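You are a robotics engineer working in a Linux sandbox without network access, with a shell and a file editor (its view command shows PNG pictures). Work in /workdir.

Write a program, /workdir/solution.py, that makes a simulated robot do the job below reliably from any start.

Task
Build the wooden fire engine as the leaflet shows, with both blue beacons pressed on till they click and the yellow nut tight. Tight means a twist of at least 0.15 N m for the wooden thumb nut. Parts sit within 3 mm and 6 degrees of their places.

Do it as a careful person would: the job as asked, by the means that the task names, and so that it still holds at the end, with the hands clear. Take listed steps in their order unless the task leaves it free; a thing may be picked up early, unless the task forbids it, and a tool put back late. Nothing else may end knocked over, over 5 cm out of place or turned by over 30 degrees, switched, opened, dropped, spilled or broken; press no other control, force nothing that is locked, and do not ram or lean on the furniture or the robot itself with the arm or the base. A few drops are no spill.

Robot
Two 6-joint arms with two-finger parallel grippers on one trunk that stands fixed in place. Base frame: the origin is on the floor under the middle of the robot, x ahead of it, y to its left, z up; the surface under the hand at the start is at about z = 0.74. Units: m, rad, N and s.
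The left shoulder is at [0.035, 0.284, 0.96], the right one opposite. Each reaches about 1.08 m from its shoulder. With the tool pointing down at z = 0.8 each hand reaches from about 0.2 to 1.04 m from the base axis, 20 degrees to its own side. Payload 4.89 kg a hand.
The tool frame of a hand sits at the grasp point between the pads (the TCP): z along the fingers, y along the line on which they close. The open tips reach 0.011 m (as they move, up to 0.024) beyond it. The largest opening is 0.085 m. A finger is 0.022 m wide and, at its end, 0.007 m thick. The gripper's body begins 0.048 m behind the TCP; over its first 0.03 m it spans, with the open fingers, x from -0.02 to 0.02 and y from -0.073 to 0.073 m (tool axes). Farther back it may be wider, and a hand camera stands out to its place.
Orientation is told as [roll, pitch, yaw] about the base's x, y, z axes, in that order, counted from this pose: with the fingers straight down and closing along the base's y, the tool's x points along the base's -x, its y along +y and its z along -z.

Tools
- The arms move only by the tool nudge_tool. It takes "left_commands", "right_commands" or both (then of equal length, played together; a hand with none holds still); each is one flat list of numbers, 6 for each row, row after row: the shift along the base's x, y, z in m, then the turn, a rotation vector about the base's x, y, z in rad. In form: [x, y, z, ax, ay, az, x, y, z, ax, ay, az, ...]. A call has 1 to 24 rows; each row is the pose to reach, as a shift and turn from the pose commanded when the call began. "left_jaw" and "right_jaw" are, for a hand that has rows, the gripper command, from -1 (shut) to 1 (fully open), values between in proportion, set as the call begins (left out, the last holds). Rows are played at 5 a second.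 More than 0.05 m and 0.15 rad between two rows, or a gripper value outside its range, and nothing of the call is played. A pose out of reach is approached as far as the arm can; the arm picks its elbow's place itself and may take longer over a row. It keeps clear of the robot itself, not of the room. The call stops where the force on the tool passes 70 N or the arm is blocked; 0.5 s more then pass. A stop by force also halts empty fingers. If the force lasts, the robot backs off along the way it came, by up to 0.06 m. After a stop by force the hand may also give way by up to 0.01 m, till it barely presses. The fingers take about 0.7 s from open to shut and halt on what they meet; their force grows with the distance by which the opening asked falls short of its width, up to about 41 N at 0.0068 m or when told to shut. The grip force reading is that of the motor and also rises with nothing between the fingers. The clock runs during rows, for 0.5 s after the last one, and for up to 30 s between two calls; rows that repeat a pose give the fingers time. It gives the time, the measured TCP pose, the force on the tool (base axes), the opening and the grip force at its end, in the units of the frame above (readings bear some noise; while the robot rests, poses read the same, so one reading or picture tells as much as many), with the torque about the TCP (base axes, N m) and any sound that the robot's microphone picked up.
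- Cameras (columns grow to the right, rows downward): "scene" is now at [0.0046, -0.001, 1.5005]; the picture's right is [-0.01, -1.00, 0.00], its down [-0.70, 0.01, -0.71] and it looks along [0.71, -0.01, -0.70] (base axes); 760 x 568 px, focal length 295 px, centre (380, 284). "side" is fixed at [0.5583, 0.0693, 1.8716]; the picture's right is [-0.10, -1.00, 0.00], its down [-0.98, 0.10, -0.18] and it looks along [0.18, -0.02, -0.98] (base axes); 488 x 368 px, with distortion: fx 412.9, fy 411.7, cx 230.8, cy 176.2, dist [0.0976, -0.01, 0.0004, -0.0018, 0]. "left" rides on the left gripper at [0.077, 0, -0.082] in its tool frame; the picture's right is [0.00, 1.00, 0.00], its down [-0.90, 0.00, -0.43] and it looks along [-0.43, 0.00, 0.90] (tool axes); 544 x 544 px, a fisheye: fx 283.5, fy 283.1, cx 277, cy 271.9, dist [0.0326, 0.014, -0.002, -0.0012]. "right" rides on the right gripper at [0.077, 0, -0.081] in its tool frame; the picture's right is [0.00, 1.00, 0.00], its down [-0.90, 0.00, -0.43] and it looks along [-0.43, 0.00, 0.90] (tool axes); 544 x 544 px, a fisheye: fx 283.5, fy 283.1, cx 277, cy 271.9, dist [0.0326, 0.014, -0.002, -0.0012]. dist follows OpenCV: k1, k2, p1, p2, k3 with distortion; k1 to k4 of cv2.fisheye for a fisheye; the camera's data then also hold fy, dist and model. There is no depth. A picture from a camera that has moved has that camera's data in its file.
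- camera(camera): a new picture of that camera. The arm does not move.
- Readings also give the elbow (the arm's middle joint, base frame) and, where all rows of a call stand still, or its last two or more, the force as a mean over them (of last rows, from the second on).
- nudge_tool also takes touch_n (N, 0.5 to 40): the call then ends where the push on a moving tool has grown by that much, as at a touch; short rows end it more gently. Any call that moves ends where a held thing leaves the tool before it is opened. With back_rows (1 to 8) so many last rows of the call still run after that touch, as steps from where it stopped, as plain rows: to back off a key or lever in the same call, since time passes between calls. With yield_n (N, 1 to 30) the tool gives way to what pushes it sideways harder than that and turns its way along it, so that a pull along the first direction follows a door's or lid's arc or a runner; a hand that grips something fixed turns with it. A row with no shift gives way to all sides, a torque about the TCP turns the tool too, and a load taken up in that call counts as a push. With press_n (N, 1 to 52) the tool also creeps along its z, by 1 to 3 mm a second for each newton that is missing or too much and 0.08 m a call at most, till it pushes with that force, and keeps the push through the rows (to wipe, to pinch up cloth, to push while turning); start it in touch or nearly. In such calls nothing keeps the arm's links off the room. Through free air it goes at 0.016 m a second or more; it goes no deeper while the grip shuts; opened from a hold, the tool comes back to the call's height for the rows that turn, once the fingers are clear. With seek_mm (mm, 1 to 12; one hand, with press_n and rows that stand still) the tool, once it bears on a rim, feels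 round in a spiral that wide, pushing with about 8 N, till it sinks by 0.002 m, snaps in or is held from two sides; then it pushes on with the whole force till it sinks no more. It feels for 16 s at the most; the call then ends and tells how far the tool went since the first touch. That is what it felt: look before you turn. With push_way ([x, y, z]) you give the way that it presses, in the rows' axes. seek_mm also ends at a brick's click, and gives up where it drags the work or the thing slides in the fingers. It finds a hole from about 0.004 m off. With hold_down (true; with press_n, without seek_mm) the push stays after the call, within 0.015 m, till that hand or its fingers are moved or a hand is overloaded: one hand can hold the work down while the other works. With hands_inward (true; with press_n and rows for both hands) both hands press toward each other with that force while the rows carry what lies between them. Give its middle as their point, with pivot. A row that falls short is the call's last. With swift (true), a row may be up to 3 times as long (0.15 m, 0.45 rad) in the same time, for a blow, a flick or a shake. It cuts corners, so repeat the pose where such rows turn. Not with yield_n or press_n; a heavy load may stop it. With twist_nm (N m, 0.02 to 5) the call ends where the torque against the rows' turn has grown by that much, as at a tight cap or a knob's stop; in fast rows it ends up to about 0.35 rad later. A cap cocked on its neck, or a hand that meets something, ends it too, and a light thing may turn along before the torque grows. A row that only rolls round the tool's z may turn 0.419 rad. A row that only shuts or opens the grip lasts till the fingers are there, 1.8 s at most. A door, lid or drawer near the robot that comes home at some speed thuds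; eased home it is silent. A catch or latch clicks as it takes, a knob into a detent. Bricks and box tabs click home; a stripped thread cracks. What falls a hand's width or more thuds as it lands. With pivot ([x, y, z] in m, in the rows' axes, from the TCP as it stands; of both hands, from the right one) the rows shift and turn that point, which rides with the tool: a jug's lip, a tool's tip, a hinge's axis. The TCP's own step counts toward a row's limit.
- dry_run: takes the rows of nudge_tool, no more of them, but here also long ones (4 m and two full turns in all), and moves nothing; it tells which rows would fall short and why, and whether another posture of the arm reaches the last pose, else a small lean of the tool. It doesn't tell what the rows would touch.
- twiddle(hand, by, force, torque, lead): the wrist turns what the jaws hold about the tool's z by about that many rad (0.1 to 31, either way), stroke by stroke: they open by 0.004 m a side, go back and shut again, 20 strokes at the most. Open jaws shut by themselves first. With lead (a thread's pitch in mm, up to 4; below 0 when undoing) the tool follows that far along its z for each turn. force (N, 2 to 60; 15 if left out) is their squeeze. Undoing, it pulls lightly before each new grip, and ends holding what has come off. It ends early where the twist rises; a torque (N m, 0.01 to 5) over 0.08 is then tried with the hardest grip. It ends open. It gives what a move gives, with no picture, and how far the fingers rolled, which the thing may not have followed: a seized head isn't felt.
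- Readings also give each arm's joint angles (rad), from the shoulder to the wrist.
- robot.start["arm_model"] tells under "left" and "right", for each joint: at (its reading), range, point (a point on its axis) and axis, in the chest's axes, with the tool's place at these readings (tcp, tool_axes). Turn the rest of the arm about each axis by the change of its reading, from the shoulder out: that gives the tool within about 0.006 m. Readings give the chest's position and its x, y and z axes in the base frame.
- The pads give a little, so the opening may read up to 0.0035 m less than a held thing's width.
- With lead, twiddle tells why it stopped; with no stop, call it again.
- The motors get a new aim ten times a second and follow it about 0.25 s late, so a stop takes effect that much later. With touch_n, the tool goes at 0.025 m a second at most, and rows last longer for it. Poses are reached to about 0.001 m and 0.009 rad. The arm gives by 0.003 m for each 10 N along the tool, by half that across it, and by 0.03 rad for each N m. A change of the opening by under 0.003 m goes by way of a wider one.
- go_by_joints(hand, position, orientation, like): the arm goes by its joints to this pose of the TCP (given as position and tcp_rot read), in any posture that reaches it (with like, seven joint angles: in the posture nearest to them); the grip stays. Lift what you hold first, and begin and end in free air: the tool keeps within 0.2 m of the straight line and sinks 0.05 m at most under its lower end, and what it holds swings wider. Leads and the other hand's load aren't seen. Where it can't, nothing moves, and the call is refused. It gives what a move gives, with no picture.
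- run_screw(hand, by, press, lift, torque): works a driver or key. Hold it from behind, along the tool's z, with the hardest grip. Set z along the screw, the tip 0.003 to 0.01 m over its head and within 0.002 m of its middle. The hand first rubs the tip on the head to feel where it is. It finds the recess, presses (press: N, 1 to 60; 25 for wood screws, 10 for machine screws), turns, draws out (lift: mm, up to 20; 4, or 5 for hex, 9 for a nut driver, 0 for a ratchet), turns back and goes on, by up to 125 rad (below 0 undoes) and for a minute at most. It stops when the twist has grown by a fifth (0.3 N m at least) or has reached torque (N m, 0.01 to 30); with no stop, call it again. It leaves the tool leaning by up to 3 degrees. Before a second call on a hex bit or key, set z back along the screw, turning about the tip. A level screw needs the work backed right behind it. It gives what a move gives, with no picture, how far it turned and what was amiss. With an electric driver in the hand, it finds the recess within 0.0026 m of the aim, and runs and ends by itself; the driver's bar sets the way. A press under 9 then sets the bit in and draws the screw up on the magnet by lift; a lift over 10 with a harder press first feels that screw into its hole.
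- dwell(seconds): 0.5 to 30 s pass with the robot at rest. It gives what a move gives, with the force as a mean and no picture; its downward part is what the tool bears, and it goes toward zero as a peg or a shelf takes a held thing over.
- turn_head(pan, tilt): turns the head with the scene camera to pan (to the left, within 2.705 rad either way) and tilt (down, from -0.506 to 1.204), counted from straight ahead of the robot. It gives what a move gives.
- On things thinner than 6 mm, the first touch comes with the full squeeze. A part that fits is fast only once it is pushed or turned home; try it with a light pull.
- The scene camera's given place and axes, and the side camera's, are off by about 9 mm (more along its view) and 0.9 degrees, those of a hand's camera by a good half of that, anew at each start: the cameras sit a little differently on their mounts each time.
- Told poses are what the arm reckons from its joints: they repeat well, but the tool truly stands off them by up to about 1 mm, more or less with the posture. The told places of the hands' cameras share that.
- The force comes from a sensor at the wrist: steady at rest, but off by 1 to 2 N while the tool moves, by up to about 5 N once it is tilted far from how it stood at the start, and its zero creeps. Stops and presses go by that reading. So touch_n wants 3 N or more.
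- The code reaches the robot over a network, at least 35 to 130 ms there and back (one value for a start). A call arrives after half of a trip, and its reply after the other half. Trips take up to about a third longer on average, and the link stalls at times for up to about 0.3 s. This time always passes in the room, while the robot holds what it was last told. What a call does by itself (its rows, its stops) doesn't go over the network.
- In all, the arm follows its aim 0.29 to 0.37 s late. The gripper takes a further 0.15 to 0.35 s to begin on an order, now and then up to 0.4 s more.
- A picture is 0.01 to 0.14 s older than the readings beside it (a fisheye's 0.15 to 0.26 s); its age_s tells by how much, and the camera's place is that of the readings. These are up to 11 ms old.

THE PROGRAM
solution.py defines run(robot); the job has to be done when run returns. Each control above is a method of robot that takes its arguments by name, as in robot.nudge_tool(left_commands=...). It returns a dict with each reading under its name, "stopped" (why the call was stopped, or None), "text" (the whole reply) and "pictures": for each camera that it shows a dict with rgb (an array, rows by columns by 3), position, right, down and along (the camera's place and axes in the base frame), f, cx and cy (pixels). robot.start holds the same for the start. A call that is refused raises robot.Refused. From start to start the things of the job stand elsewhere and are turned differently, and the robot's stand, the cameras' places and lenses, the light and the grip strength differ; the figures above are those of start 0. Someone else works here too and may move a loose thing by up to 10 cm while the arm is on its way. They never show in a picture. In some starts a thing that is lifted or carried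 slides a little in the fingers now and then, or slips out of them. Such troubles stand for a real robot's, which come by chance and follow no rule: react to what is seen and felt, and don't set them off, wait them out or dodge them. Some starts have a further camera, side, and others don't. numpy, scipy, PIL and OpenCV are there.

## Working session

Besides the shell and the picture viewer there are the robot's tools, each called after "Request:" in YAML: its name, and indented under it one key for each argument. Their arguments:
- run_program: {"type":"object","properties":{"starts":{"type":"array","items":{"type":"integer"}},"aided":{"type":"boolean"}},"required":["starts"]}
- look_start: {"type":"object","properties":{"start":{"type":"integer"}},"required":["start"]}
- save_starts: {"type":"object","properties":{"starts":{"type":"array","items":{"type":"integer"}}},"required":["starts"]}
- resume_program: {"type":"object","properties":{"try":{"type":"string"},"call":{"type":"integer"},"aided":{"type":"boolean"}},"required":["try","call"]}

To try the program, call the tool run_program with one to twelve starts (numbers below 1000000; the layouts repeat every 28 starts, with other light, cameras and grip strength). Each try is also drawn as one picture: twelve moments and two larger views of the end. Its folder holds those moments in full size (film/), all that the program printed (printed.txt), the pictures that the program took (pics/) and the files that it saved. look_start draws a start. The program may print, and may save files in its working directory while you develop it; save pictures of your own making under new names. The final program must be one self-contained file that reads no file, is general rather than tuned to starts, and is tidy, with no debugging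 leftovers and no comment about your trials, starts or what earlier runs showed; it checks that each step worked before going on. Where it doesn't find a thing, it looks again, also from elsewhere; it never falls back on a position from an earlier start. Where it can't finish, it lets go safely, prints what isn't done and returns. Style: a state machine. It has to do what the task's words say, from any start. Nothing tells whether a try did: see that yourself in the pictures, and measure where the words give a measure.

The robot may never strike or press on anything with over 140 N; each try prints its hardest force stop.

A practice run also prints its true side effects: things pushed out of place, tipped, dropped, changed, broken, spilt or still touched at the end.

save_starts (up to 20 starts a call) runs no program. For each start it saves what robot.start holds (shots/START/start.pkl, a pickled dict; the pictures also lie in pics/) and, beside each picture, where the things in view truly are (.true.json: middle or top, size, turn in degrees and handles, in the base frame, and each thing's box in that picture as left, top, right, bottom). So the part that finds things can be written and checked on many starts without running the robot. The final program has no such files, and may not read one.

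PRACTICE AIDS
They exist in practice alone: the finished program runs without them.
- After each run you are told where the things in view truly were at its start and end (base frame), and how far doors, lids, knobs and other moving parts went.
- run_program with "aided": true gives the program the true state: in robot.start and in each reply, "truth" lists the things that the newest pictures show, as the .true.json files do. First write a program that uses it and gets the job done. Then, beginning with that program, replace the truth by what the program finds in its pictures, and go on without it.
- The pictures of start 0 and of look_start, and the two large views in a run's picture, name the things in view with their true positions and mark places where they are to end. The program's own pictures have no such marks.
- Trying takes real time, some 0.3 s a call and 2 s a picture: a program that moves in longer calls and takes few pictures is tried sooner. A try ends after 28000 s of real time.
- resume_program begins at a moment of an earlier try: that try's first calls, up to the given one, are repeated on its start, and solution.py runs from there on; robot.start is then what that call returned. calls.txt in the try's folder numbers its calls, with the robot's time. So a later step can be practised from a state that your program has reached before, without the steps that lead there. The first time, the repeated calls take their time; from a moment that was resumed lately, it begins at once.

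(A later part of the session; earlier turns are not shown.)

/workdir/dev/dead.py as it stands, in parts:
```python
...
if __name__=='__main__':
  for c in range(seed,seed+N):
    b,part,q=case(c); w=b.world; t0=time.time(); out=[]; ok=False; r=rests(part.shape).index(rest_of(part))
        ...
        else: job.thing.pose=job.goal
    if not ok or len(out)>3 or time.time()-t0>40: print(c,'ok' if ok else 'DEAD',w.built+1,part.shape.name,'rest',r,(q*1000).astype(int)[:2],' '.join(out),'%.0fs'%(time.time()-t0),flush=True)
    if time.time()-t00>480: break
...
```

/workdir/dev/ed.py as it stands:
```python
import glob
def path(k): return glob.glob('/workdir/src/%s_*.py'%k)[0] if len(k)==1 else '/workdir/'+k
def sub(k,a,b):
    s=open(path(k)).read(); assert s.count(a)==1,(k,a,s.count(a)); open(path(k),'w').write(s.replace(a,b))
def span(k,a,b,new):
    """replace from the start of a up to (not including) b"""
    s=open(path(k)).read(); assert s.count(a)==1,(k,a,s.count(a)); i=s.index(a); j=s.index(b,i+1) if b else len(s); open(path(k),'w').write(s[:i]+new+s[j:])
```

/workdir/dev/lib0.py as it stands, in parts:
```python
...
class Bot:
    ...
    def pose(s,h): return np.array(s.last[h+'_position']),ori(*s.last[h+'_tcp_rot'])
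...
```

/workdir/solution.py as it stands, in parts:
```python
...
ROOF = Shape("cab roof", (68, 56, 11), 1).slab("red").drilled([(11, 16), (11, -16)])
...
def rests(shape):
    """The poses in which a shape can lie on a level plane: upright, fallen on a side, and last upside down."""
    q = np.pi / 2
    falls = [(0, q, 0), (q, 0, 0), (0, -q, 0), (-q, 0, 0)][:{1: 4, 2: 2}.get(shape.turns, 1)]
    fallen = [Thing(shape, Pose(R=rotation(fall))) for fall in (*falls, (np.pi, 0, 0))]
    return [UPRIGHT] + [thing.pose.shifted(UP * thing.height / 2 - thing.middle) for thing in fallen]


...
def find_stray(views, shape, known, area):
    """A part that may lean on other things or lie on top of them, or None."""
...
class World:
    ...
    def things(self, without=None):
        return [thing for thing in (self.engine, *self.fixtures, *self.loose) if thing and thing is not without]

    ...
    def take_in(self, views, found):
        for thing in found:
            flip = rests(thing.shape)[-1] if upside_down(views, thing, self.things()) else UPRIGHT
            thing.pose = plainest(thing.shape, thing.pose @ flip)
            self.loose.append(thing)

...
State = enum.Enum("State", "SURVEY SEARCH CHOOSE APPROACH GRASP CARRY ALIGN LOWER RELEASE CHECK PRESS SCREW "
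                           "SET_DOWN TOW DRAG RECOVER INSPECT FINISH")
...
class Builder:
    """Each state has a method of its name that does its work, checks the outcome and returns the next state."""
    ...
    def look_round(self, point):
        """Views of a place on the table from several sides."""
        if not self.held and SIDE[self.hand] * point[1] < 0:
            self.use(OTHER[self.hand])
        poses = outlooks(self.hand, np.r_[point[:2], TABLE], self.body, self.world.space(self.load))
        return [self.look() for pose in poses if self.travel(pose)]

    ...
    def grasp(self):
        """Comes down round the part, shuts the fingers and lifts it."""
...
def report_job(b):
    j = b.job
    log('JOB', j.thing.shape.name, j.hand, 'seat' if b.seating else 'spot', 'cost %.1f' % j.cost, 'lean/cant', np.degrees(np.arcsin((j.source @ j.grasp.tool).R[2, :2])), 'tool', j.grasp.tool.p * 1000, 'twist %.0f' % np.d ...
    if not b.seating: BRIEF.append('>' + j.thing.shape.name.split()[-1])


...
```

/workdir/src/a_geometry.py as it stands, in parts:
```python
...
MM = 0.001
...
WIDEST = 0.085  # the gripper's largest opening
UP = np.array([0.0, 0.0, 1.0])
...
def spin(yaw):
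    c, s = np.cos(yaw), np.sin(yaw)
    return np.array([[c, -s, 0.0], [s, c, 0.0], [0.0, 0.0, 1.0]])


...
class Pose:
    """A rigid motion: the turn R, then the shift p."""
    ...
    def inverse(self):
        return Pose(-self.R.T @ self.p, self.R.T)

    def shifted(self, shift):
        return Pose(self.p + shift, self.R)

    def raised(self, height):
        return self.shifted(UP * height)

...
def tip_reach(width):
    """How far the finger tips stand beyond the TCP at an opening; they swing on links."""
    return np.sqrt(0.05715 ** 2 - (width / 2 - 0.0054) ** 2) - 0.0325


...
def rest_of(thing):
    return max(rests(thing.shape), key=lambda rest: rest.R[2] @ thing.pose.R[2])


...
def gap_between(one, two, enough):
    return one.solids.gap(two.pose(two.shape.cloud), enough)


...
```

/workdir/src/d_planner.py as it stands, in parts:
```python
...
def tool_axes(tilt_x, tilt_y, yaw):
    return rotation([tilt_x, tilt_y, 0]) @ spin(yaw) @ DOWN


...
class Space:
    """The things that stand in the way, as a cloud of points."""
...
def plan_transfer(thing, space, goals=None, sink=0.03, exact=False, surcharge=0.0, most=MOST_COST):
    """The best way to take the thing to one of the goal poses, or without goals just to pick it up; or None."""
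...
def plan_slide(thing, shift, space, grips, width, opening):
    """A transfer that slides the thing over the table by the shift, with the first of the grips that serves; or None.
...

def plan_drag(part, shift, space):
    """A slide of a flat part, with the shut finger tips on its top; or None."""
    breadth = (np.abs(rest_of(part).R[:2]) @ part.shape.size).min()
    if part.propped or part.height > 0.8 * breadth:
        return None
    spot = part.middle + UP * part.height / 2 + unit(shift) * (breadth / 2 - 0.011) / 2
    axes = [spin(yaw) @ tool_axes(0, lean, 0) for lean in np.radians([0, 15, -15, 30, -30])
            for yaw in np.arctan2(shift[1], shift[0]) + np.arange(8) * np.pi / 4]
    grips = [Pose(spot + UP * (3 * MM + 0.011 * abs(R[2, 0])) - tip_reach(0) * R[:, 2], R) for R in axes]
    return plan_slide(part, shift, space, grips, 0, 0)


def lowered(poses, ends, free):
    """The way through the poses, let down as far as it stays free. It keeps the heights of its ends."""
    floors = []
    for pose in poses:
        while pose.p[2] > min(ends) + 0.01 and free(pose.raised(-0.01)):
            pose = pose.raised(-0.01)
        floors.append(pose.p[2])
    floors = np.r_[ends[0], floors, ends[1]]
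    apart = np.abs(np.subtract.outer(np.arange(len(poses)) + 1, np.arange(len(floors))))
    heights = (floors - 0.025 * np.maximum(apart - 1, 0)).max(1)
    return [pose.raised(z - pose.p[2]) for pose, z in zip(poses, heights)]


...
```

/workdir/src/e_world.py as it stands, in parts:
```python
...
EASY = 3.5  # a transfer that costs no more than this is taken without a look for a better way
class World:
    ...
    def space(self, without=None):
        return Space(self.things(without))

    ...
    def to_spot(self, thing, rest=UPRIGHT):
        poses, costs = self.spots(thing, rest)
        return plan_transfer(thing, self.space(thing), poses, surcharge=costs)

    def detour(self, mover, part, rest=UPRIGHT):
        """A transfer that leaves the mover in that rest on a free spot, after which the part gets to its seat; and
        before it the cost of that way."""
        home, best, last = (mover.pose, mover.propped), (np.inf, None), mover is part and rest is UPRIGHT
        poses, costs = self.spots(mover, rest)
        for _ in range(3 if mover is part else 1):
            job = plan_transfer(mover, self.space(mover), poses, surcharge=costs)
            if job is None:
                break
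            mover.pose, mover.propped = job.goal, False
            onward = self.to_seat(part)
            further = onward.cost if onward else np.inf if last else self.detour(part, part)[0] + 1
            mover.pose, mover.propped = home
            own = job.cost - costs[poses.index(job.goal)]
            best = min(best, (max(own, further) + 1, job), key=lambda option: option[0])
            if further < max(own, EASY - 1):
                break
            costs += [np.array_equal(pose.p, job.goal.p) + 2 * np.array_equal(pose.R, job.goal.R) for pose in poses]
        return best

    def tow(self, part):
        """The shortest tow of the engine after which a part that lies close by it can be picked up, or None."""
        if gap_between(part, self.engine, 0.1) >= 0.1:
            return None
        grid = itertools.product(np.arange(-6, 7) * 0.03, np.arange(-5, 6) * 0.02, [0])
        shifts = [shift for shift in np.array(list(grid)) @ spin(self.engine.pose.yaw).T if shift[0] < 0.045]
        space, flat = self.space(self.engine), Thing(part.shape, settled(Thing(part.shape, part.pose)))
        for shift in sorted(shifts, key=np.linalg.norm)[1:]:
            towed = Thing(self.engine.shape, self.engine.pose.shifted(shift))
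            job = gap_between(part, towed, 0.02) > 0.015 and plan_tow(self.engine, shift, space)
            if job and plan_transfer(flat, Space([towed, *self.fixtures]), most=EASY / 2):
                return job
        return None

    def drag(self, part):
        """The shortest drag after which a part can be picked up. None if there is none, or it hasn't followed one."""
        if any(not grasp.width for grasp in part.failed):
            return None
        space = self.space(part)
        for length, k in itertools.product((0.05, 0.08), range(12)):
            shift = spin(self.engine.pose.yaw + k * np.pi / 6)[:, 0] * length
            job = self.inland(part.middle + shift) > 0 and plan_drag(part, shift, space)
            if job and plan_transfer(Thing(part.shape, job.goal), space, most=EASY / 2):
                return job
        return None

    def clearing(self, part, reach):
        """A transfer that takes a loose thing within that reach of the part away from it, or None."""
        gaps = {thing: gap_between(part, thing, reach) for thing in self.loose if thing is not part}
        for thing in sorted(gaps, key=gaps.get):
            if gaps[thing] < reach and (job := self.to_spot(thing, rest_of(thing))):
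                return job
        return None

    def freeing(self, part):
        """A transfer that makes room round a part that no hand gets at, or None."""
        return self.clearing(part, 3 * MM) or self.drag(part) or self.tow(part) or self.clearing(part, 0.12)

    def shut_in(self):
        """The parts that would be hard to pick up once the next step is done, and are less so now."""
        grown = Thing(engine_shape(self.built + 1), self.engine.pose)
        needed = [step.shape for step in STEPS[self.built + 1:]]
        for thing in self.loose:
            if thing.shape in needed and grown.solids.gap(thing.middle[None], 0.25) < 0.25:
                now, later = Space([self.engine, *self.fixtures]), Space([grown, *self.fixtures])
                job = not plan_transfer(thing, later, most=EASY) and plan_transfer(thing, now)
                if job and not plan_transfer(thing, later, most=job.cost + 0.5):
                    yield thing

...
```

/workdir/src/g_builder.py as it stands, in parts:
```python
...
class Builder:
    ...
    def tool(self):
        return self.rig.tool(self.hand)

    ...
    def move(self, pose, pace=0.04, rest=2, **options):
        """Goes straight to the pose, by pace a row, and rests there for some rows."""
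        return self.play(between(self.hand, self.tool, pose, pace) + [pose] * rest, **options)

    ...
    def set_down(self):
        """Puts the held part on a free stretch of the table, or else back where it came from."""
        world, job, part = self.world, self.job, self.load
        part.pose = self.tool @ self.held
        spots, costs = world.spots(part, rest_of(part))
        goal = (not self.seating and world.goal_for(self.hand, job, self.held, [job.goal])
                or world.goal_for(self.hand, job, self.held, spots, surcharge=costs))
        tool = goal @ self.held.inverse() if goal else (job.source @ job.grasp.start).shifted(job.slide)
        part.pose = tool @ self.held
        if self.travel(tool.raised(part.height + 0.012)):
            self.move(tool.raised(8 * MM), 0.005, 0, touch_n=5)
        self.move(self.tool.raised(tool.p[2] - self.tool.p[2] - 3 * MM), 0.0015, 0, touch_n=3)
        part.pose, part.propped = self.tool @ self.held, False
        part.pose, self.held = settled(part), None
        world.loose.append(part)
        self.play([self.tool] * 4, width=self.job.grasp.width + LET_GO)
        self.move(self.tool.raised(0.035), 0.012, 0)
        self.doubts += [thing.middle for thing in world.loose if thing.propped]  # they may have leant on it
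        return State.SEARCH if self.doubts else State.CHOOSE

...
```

View /workdir/dev/m.png

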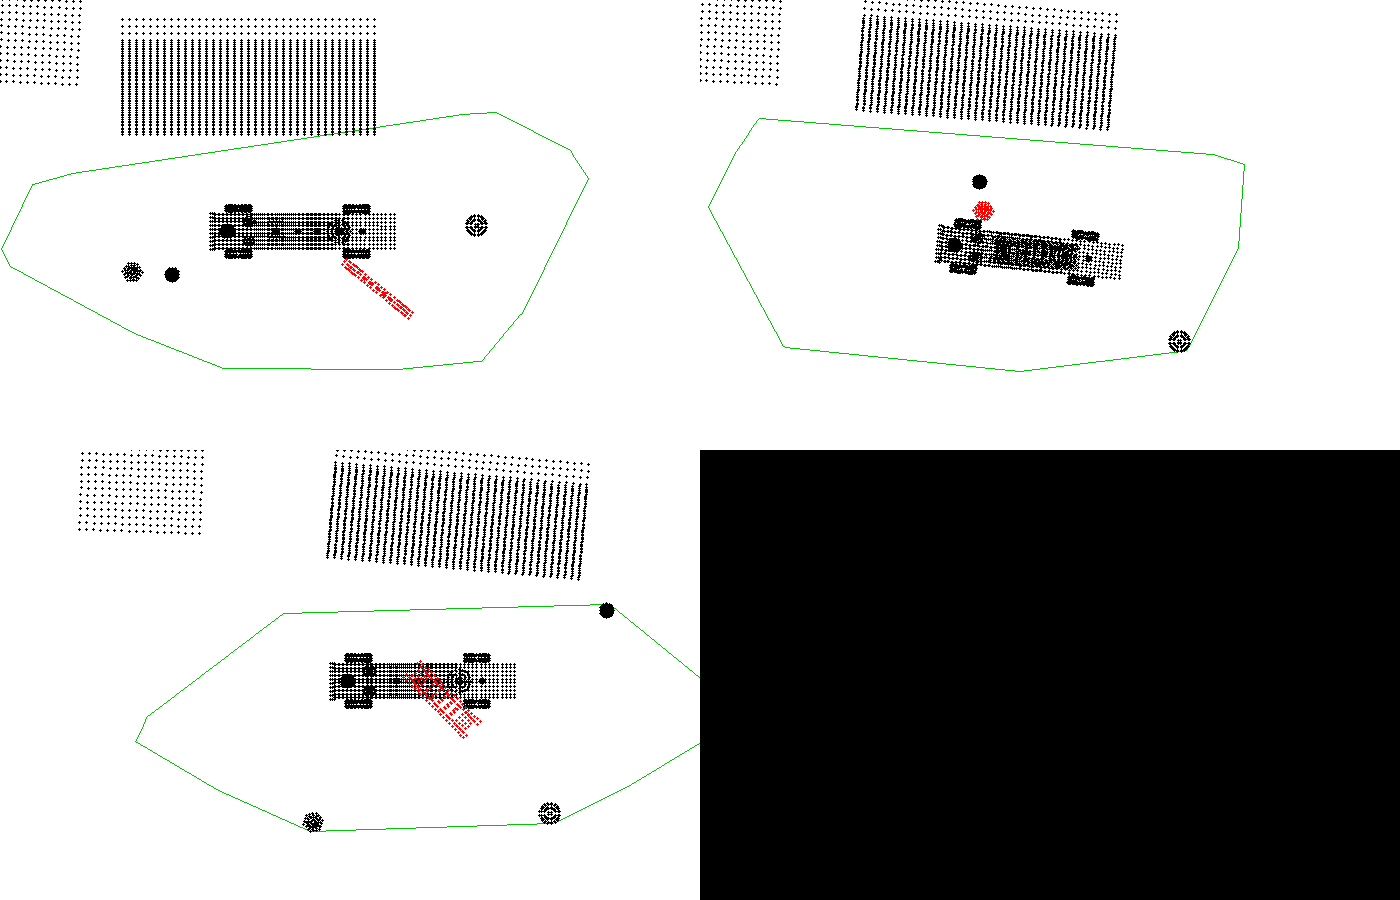

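```bash
cd /workdir/dev && python - <<'E'
from ed import *
span('d','def plan_drag(','def lowered(','''def plan_drag(part, shift, space):
    """A slide of a flat part, with the shut finger tips on its top; or None."""
    if part.propped or part.height > 0.8 * (np.abs(rest_of(part).R[:2]) @ part.shape.size).min():
        return None
    to_rim = shift / (np.abs(shift @ part.pose.R) / np.maximum(part.shape.size / 2 - 0.011, MM)).max()
    spots = [part.middle + UP * (part.height / 2 + 3 * MM) + share * to_rim for share in (0.4, 0.85)]
    axes = [spin(yaw) @ tool_axes(0, lean, 0) for lean in np.radians([0, 15, -15, 30, -30])
            for yaw in np.arctan2(shift[1], shift[0]) + np.arange(8) * np.pi / 4]
    grips = [Pose(spot + UP * 0.011 * abs(R[2, 0]) - tip_reach(0) * R[:, 2], R) for R in axes for spot in spots]
    return plan_slide(part, shift, space, grips, 0, 0)


''')
sub('e','(0.05, 0.08), range(12)','(0.05, 0.08, 0.12), range(12)')
sub('e','spin(self.engine.pose.yaw + k * np.pi / 6)[:, 0] * length','spin(yaw + k * np.pi / 6)[:, 0] * length')
sub('e','''        space = self.space(part)
        for length''','''        space, yaw = self.space(part), (part.pose @ rest_of(part).inverse()).yaw
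        for length''')
sub('e','''        return self.clearing(part, 3 * MM) or self.drag(part) or self.tow(part) or self.clearing(part, 0.12)
''','''        job = self.clearing(part, 3 * MM)
        if not job and (part.propped or not plan_transfer(part, Space([self.engine, *self.fixtures]), most=EASY / 2)):
            job = self.drag(part) or self.tow(part)
        return job or self.clearing(part, 0.12)
''')
sub('e','''        for _ in range(3 if mover is part else 1):
            job = plan_transfer(mover, self.space(mover), poses, surcharge=costs)
            if job is None:
''','''        for attempt in range(8 if mover is part else 1):
            job = plan_transfer(mover, self.space(mover), poses, surcharge=costs)
            if job is None:
''')
sub('e','''            if further < max(own, EASY - 1):''','''            if further < max(own, EASY - 1) or (attempt >= 2 and best[1]):''')
s=open('dead.py').read().replace("for c in range(seed,seed+N):","for c in list(map(int,sys.argv[3:])) or range(seed,seed+N):").replace("if not ok or","if sys.argv[3:] or not ok or"); open('dead.py','w').write(s)
E
export OMP_NUM_THREADS=1; (timeout 570 python dead.py 0 0 10 1041 1036 1028 > d0.txt 2>&1 & timeout 570 python dead.py 1042 500 > d1.txt 2>&1; wait); cat d0.txt d1.txt
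```

```text
10 DEAD 12 ladder rest 2 [122 -95]  19s
1041 DEAD 13 nut rest 2 [-86  61] tow0 firefighter0 24s
1036 ok 12 ladder rest 0 [ 28 -30] drag0 seat0 3s
1028 DEAD 13 nut rest 2 [-185   78] firefighter0 5s
cases 1029
1056 ok 11 turntable ring rest 1 [122 -58] self0 self4 seat0 69s
1068 DEAD 12 ladder rest 2 [-60 -79]  27s
1070 ok 6 beacon rest 1 [-147   92] seat0 self0 self2 seat0 16s
1072 ok 13 nut rest 1 [ 11 -44] self1 self3 seat0 87s
1075 ok 15 firefighter rest 1 [25 54] tow0 self1 self0 seat0 30s
1079 ok 1 cab block rest 4 [-185  -89] self0 self1 seat1 40s
cases 38
```

```bash
cd /workdir/dev && python - <<'E'
from ed import *
span('e','    def freeing(self, part):','    def shut_in(self):','''    def freeing(self, part):
        """A transfer that gives room to a part for which no way to its seat is in sight, or None."""
        return (self.clearing(part, 3 * MM) or self.to_spot(part, rest_of(part)) or self.drag(part) or self.tow(part)
                or self.clearing(part, 0.12))

''')
sub('e','''        if gap_between(part, self.engine, 0.1) >= 0.1:
            return None
''','''        if gap_between(part, self.engine, 0.1) >= 0.1 or plan_transfer(part, Space([self.engine]), most=EASY / 2):
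            return None
''')
sub('g','''        self.move(self.tool.raised(0.035), 0.012, 0)
''','''        if part.shape.size[0] > WIDEST and abs(part.pose.R[2, 2]) < 0.5:  # too long to be laid flat in the fingers
            self.move(self.tool.shifted((0.7 * self.tool.R[:, 1] + 0.1 * UP) * part.height), 0.003, touch_n=5)
            self.doubts.append(part.middle)
        self.move(self.tool.raised(0.035), 0.012, 0)
''')
E
export OMP_NUM_THREADS=1; (timeout 570 python dead.py 0 0 1041 1036 1028 13 1031 1075 > d0.txt 2>&1 & timeout 570 python dead.py 1080 500 > d1.txt 2>&1; wait); cat d0.txt d1.txt
```

```text
1041 ok 13 nut rest 2 [-86  61] tow0 self2 self1 self3 seat0 75s
1036 ok 12 ladder rest 0 [ 28 -30] drag0 seat0 4s
1028 ok 13 nut rest 2 [-185   78] self0 self1 self3 seat0 60s
13 ok 15 firefighter rest 1 [-60  69] tow0 self1 self0 seat0 31s
1031 ok 15 firefighter rest 1 [10 64] tow0 self0 self0 seat0 35s
1075 ok 15 firefighter rest 1 [25 54] tow0 self1 self0 seat0 34s
cases 1076
1080 ok 15 firefighter rest 1 [-45 -51] seat1 self1 self0 seat0 15s
1085 ok 10 ladder rest rest 2 [-112  -69] self0 self4 seat0 70s
1093 ok 10 ladder rest rest 1 [-160  -61] self0 self4 seat0 56s
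1094 ok 15 firefighter rest 1 [-210  -11] seat1 self0 self0 seat0 13s
1095 ok 6 beacon rest 1 [-175  -57] seat0 self0 self2 seat0 23s
1098 ok 1 cab block rest 2 [-218   41] self0 self2 seat1 48s
1110 ok 6 beacon rest 1 [-133  -85] seat0 self0 self2 seat0 19s
cases 37
```

```bash
cd /workdir; cat > dev/x.py <<'E'

_choose = Builder.choose
ONCE = []
def choose(self):
    w = self.world
    t = [t for t in w.loose if t.shape is ROOF][0]
    if ONCE: print('roof', t.pose.p, np.degrees(t.pose.tilt)); return None
    ONCE.append(1)
    self.job, self.seating = w.to_spot(t, rests(ROOF)[2]) or w.to_spot(t, rests(ROOF)[4]) or w.to_spot(t, rests(ROOF)[1]), False
    report_job(self)
    return State.APPROACH
Builder.choose = choose
E
ls runs/037_start246/at | sort -n | head -3; ./mk 037_start246 45 dev/x.py; sed -i 's/part.shape.size\[0\] > WIDEST and/part.shape.size[0] > 0.06 and/' solution.py
```

```text
0.pkl
45.pkl
48.pkl
```

Request:
resume_program:
  try: "037_start246"
  call: 45

```text
start 246: the program ran to its end; ended at 1430 s after 606 calls; force stops 0; side effects: none; picture: runs/040_start246/film.png
truly, at the start (base frame, m): fire engine chassis middle [0.865, 0.03, 0.808], turned -90.0 degrees; cab block middle [0.969, 0.115, 0.753], turned -41.0 degrees; cab wall middle [0.779, 0.018, 0.759], turned 134.0 degrees; cab roof middle [0.766, 0.187, 0.745], turned -66.0 degrees; firefighter figure middle [0.958, 0.218, 0.77], turned -38.0 degrees; firefighter figure middle [0.658, -0.076, 0.77], turned 74.0 degrees; water tank block middle [0.868, -0.412, 0.758], turned -13.0 degrees; locker block middle [0.749, -0.301, 0.758], turned 62.0 degrees; deck board middle [0.939, -0.274, 0.745], turned 177.0 degrees; ladder rest middle [0.783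, -0.063, 0.747], turned 9.0 degrees; turntable ring middle [0.856, -0.172, 0.747], turned 148.0 degrees; toy ladder middle [0.692, -0.209, 0.746], turned -4.0 degrees; hose reel middle [0.693, -0.022, 0.753], turned -12.0 degrees; blue beacon middle [0.809, 0.382, 0.75], turned -159.0 degrees; blue beacon middle [0.871, 0.366, 0.75], turned -45.0 degrees; wooden thumb nut middle [1.002, 0.389, 0.748], turned 159.0 degrees
truly, at the end (base frame, m): fire engine chassis middle [0.865, 0.03, 0.808], turned -90.0 degrees; cab block middle [0.952, 0.043, 0.753], turned -52.0 degrees; cab wall middle [0.779, 0.018, 0.759], turned 134.0 degrees; cab roof middle [0.735, 0.194, 0.768], turned -132.0 degrees; firefighter figure middle [0.958, 0.218, 0.77], turned -38.0 degrees; firefighter figure middle [0.658, -0.076, 0.77], turned 74.0 degrees; water tank block middle [0.868, -0.412, 0.758], turned -13.0 degrees; locker block middle [0.749, -0.301, 0.758], turned 62.0 degrees; deck board middle [0.939, -0.274, 0.745], turned 177.0 degrees; ladder rest middle [0.783, -0.063, 0.747], turned 9.0 degrees; turntable ring middle [0.856, -0.172, 0.747], turned 148.0 degrees; toy ladder middle [0.692, -0.209, 0.746], turned -4.0 degrees; hose reel middle [0.693, -0.022, 0.753], turned -12.0 degrees; blue beacon middle [0.809, 0.382, 0.75], turned -159.0 degrees; blue beacon middle [0.871, 0.366, 0.75], turned -45.0 degrees; wooden thumb nut middle [1.002, 0.389, 0.748], turned 159.0 degrees
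step 1: no proper hold on the cab block
step 1: CHOOSE failed: IndexError('list index out of range')
step 1: CHOOSE failed: IndexError('list index out of range')
step 1: CHOOSE failed: IndexError('list index out of range')
step 1: CHOOSE failed: IndexError('list index out of range')
step 1: CHOOSE failed: IndexError('list index out of range')
step 1: CHOOSE failed: IndexError('list index out of range')
step 1: CHOOSE failed: IndexError('list index out of range')
step 1: CHOOSE failed: IndexError('list index out of range')
step 1: CHOOSE failed: IndexError('list index out of range')
step 1: CHOOSE failed: IndexError('list index out of range')
step 1: CHOOSE failed: IndexError('list index out of range')
step 1: CHOOSE failed: IndexError('list index out of range')
step 1: CHOOSE failed: IndexError('list index out of range')
step 1: CHOOSE failed: IndexError('list index out of range')
step 1: CHOOSE failed: IndexError('list index out of range')
step 1: CHOOSE failed: IndexError('list index out of range')
step 1: CHOOSE failed: IndexError('list index out of range')
step 1: CHOOSE failed: IndexError('list index out of range')
Not in place: cab block, firefighter, cab wall, cab roof, beacon, beacon, water tank, locker, deck board, ladder rest, turntable ring, ladder, nut, hose reel, firefighter
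>roof missing['cab roof'] missing['cab roof'] missing['cab roof'] missing['cab roof'] missing['cab roof'] missing['cab roof'] missing['cab roof'] missing['cab roof'] missing['cab roof'] missing['cab roof'] missing['cab roof'] missing['cab roof'] missing['cab roof'] missing['cab roof'] missing['cab roof'] missing['cab roof'] missing['cab roof'] missing['cab roof'] missing['cab roof'] cpu 93
```

```bash
cd /workdir && ./lg 040_start246 1 | awk '/^JOB cab roof/{p=1} p' | grep -vE 'track (ladder|fire|beacon|hose|nut|turn|water|locker|deck|cab wall|cab block|engine)|camera' | cut -c1-170 | head -42; ls runs/040_start246/pics | head -3
```

```text
JOB cab roof left spot cost 1.7 lean/cant [-30.01 0.01] tool [-0. -8.91 22.4 ] twist 0 open 0.084 slide [0. 0. 0.] goal [0.76 0.22 0.77]
== APPROACH step 1
#64 165.4 l rows22 {'left_jaw': 0.976} [0.8178 0.1214 0.9387] [-0.272 -0.052 0.17] F [-0.1 0.8 -1.3] w 0.0844 0.0 
#65 170.6 l rows22 {'left_jaw': 0.976} [0.7686 0.1727 0.9375] [-0.052 -0.438 -2.188] F [-0.3 -0.1 0.3] w 0.0844 0.2 
#66 174.4 l rows15 {'left_jaw': 0.976} [0.7559 0.1833 0.7984] [0.0 -0.525 -2.731] M [-1.0 -0.24 1.05] w 0.0844 0.1 
 track cab roof [0.92 0.87] [1.26 -0.84 0.57 0.14 -0.04 0.58]
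== GRASP step 1
#68 176.0 l rows3 [0.7579 0.1832 0.7884] [0.0 -0.525 -2.731] M [-0.21 0.08 1.01] w 0.0844 0.0 
#69 178.9 l rows11 {'touch_n': 4} [0.7577 0.1836 0.7627] [0.001 -0.519 -2.733] M [-0.24 0.45 1.08] w 0.0844 0.1 
#70 180.7 l rows5 [0.7577 0.1835 0.7627] [-0.002 -0.527 -2.731] M [-0.48 0.38 0.67] w 0.0844 0.0 
#71 182.9 l rows5 {'left_jaw': -1.0} [0.7578 0.1836 0.7628] [-0.002 -0.526 -2.731] M [-0.34 0.5 1.24] w 0.068 27.7 
#72 185.2 l rows7 [0.7578 0.1835 0.7877] [-0.002 -0.526 -2.731] M [-0.74 -0.41 0.75] w 0.068 28.3 
 weight -0.1
== SET_DOWN step 1
#73 190.6 l rows22 [0.7547 0.1954 0.8122] [0.001 -0.133 -1.461] F [-0.3 0.6 -1.9] w 0.068 28.5 
#74 195.8 l rows22 [0.7529 0.2086 0.8182] [0.003 0.283 -0.129] F [-0.5 1.1 -0.7] w 0.068 27.8 
#75 201.0 l rows22 [0.7497 0.2215 0.8134] [-0.007 0.688 1.204] F [0.2 -0.3 -0.1] w 0.068 27.8 
#76 206.2 l rows22 [0.7483 0.2327 0.826] [0.011 1.047 2.361] M [-0.16 0.32 -1.86] w 0.068 27.7 
#77 209.4 l rows12 {'touch_n': 5} [0.7471 0.2326 0.7674] [-0.002 1.04 2.358] F [-0.7 0.0 -1.6] w 0.068 27.9 
#78 211.8 l rows8 {'touch_n': 3} [0.7473 0.2324 0.7592] [-0.004 1.042 2.356] F [0.3 0.0 -1.2] w 0.068 27.5 TOUCH8
#79 213.8 l rows4 {'left_jaw': 0.788} [0.7473 0.2323 0.7592] [-0.004 1.042 2.356] M [-0.36 0.44 -1.8] w 0.076 0.1 
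#80 217.8 l rows16 {'touch_n': 5} [0.7187 0.2044 0.7651] [-0.004 1.04 2.358] M [-0.45 0.39 -1.62] w 0.076 0.1 
#81 219.2 l rows3 [0.7193 0.2045 0.7999] [-0.004 1.04 2.358] F [0.2 0.7 -2.2] w 0.076 0.0 
== SEARCH step 1
#82 224.6 l rows22 [0.7483 0.2243 0.924] [0.0 0.56 0.513] F [-0.4 -0.2 0.4] w 0.076 0.0 
#83 229.8 l rows22 [0.7842 0.2489 0.9294] [-0.004 -0.042 -1.74] F [0.2 0.4 0.0] w 0.076 0.0 
#84 232.4 l rows9 [0.794 0.2545 0.9303] [0.007 -0.197 -2.358] M [-0.47 0.59 -0.3] w 0.076 0.0 
#86 236.8 l rows17 [0.7253 0.2556 0.9303] [-0.002 -0.201 -0.787] M [0.48 0.75 -1.56] w 0.076 0.1 
#88 241.1 l rows17 [0.7237 0.1853 0.9306] [-0.002 -0.201 0.787] M [-0.31 0.93 -1.41] w 0.076 0.1 
#90 245.4 l rows17 [0.7948 0.186 0.9288] [-0.002 -0.199 2.358] M [-0.48 0.39 -0.29] w 0.076 0.1 
 track cab roof [0.16 0.33] [-1.12 -0.28 -0.4 -0.06 -0.17 49.15]
missing ['cab roof'] [('engine after 0 steps' array([865.45 25.59 739.74]) -90 0) ('leaflet' array([1059.74 19.  740. ]) 0 0) ('carton' array([1188.74 498.  740. ]) 177 0
== SEARCH step 1
#92 252.2 l rows22 [0.7597 0.5196 1.0004] [0.0 0.002 0.0] F [-0.5 0.2 -0.4] w 0.076 0.0 
#93 253.4 l rows2 [0.7598 0.5194 1.0003] [0.002 0.002 0.002] F [-0.2 0.4 -0.1] w 0.076 0.0 
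#95 256.9 l rows13 [0.7801 0.3008 0.9903] [0.0 -0.009 1.095] M [-0.03 0.4 -0.78] w 0.076 0.0 
#97 260.9 l rows15 [0.8005 0.0994 1.0002] [0.003 0.007 -0.194] M [-0.02 0.67 -0.78] w 0.076 0.0 
#99 264.9 l rows15 [0.86 0.2408 0.9901] [-0.005 -0.003 -1.571] M [-0.23 0.92 -0.81] w 0.076 0.0 
#101 269.2 l rows17 [0.8798 0.0796 1.0001] [0.075 0.291 -2.89] M [-0.05 1.0 -1.9] w 0.076 0.0 
#103 272.4 l rows11 [0.9602 0.3197 0.9997] [0.122 0.33 -2.778] M [-0.22 1.44 -1.56] w 0.076 0.1 
#105 275.5 l rows11 [0.9699 0.5596 1.0] [0.187 0.295 -2.577] M [-0.21 1.36 -1.86] w 0.076 0.1 
#107 280.9 l rows22 [0.541 0.5057 1.0728] [0.016 0.026 -0.227] F [0.7 -0.1 -0.3] w 0.076 0.1 
060_left.json
060_left.png
064_left.json
```

```bash
cd /workdir && cat > dev/x.py <<'E'

ONCE = []
def search(self):
    w = self.world
    if ONCE: return None
    ONCE.append(1)
    place = self.doubts.pop(); views = self.look_round(place)
    w.loose = [t for t in w.loose if t.shape is not ROOF]
    t = find_stray(views, ROOF, w.things(), place[:2] + [[-0.22], [0.22]])
    print('stray', t and (t.middle, np.degrees(t.pose.tilt)))
    if not t: return None
    w.take_in(views, [t]); self.searched = True
    self.job, self.seating = w.to_spot(t, rest_of(t)), False
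    report_job(self); print(self.job.grasp.width)
    return State.APPROACH
Builder.search = search
E
./mk 040_start246 81 dev/x.py; sed -i 's/part.shape.size\[0\] > WIDEST and/part.shape.size[0] > 0.06 and/' solution.py
```

```text
(no output)
```

Request:
resume_program:
  try: "040_start246"
  call: 81

```text
start 246: the program ran to its end; ended at 308 s after 25 calls; force stops 0; side effects: none; picture: runs/041_start246/film.png
truly, at the start (base frame, m): fire engine chassis middle [0.865, 0.03, 0.808], turned -90.0 degrees; cab block middle [0.969, 0.115, 0.753], turned -41.0 degrees; cab wall middle [0.779, 0.018, 0.759], turned 134.0 degrees; cab roof middle [0.766, 0.187, 0.745], turned -66.0 degrees; firefighter figure middle [0.958, 0.218, 0.77], turned -38.0 degrees; firefighter figure middle [0.658, -0.076, 0.77], turned 74.0 degrees; water tank block middle [0.868, -0.412, 0.758], turned -13.0 degrees; locker block middle [0.749, -0.301, 0.758], turned 62.0 degrees; deck board middle [0.939, -0.274, 0.745], turned 177.0 degrees; ladder rest middle [0.783, -0.063, 0.747], turned 9.0 degrees; turntable ring middle [0.856, -0.172, 0.747], turned 148.0 degrees; toy ladder middle [0.692, -0.209, 0.746], turned -4.0 degrees; hose reel middle [0.693, -0.022, 0.753], turned -12.0 degrees; blue beacon middle [0.809, 0.382, 0.75], turned -159.0 degrees; blue beacon middle [0.871, 0.366, 0.75], turned -45.0 degrees; wooden thumb nut middle [1.002, 0.389, 0.748], turned 159.0 degrees
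truly, at the end (base frame, m): fire engine chassis middle [0.865, 0.03, 0.808], turned -90.0 degrees; cab block middle [0.952, 0.043, 0.753], turned -52.0 degrees; cab wall middle [0.779, 0.018, 0.759], turned 134.0 degrees; cab roof middle [0.74, 0.194, 0.768], turned -90.0 degrees; firefighter figure middle [0.958, 0.218, 0.77], turned -38.0 degrees; firefighter figure middle [0.658, -0.076, 0.77], turned 74.0 degrees; water tank block middle [0.868, -0.412, 0.758], turned -13.0 degrees; locker block middle [0.749, -0.301, 0.758], turned 62.0 degrees; deck board middle [0.939, -0.274, 0.745], turned 177.0 degrees; ladder rest middle [0.783, -0.063, 0.747], turned 9.0 degrees; turntable ring middle [0.856, -0.172, 0.747], turned 148.0 degrees; toy ladder middle [0.692, -0.209, 0.746], turned -4.0 degrees; hose reel middle [0.693, -0.022, 0.753], turned -12.0 degrees; blue beacon middle [0.809, 0.382, 0.75], turned -159.0 degrees; blue beacon middle [0.871, 0.366, 0.75], turned -45.0 degrees; wooden thumb nut middle [1.002, 0.389, 0.748], turned 159.0 degrees
stray (array([0.74, 0.19, 0.77]), np.float64(89.97074395448439))
0.068
>roof cpu 23
```

```bash
cd /workdir && sed -i 's/^    w.take_in(views, \[t\]); self.searched = True/    w.take_in(views, [t]); self.searched = True\n    global grasps; _g = grasps; grasps = lambda *a: [g for g in _g(*a) if g.width < .02]/' dev/x.py && ./mk 040_start246 81 dev/x.py; sed -i 's/part.shape.size\[0\] > WIDEST and/part.shape.size[0] > 0.06 and/' solution.py
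```

```text
(no output)
```

Request:
resume_program:
  try: "040_start246"
  call: 81

```text
start 246: the program ran to its end; ended at 310 s after 26 calls; force stops 0; side effects: none; picture: runs/042_start246/film.png
truly, at the start (base frame, m): fire engine chassis middle [0.865, 0.03, 0.808], turned -90.0 degrees; cab block middle [0.969, 0.115, 0.753], turned -41.0 degrees; cab wall middle [0.779, 0.018, 0.759], turned 134.0 degrees; cab roof middle [0.766, 0.187, 0.745], turned -66.0 degrees; firefighter figure middle [0.958, 0.218, 0.77], turned -38.0 degrees; firefighter figure middle [0.658, -0.076, 0.77], turned 74.0 degrees; water tank block middle [0.868, -0.412, 0.758], turned -13.0 degrees; locker block middle [0.749, -0.301, 0.758], turned 62.0 degrees; deck board middle [0.939, -0.274, 0.745], turned 177.0 degrees; ladder rest middle [0.783, -0.063, 0.747], turned 9.0 degrees; turntable ring middle [0.856, -0.172, 0.747], turned 148.0 degrees; toy ladder middle [0.692, -0.209, 0.746], turned -4.0 degrees; hose reel middle [0.693, -0.022, 0.753], turned -12.0 degrees; blue beacon middle [0.809, 0.382, 0.75], turned -159.0 degrees; blue beacon middle [0.871, 0.366, 0.75], turned -45.0 degrees; wooden thumb nut middle [1.002, 0.389, 0.748], turned 159.0 degrees
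truly, at the end (base frame, m): fire engine chassis middle [0.865, 0.03, 0.808], turned -90.0 degrees; cab block middle [0.952, 0.043, 0.753], turned -52.0 degrees; cab wall middle [0.779, 0.018, 0.759], turned 134.0 degrees; cab roof middle [0.769, 0.16, 0.745], turned -90.0 degrees; firefighter figure middle [0.958, 0.218, 0.77], turned -38.0 degrees; firefighter figure middle [0.658, -0.076, 0.77], turned 74.0 degrees; water tank block middle [0.868, -0.412, 0.758], turned -13.0 degrees; locker block middle [0.749, -0.301, 0.758], turned 62.0 degrees; deck board middle [0.939, -0.274, 0.745], turned 177.0 degrees; ladder rest middle [0.783, -0.063, 0.747], turned 9.0 degrees; turntable ring middle [0.856, -0.172, 0.747], turned 148.0 degrees; toy ladder middle [0.692, -0.209, 0.746], turned -4.0 degrees; hose reel middle [0.693, -0.022, 0.753], turned -12.0 degrees; blue beacon middle [0.809, 0.382, 0.75], turned -159.0 degrees; blue beacon middle [0.871, 0.366, 0.75], turned -45.0 degrees; wooden thumb nut middle [1.002, 0.389, 0.748], turned 159.0 degrees
stray (array([0.73, 0.19, 0.77]), np.float64(90.20778235260475))
0.011000000000000012
>roof cpu 22
```

```bash
cd /workdir; cp -r src old/src_0745; ./mk && cat dev/drop.py >> solution.py && sed -i 's/^P_DROP = .*/P_DROP = 0.2, 0.4/' solution.py
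```

```text
(no output)
```

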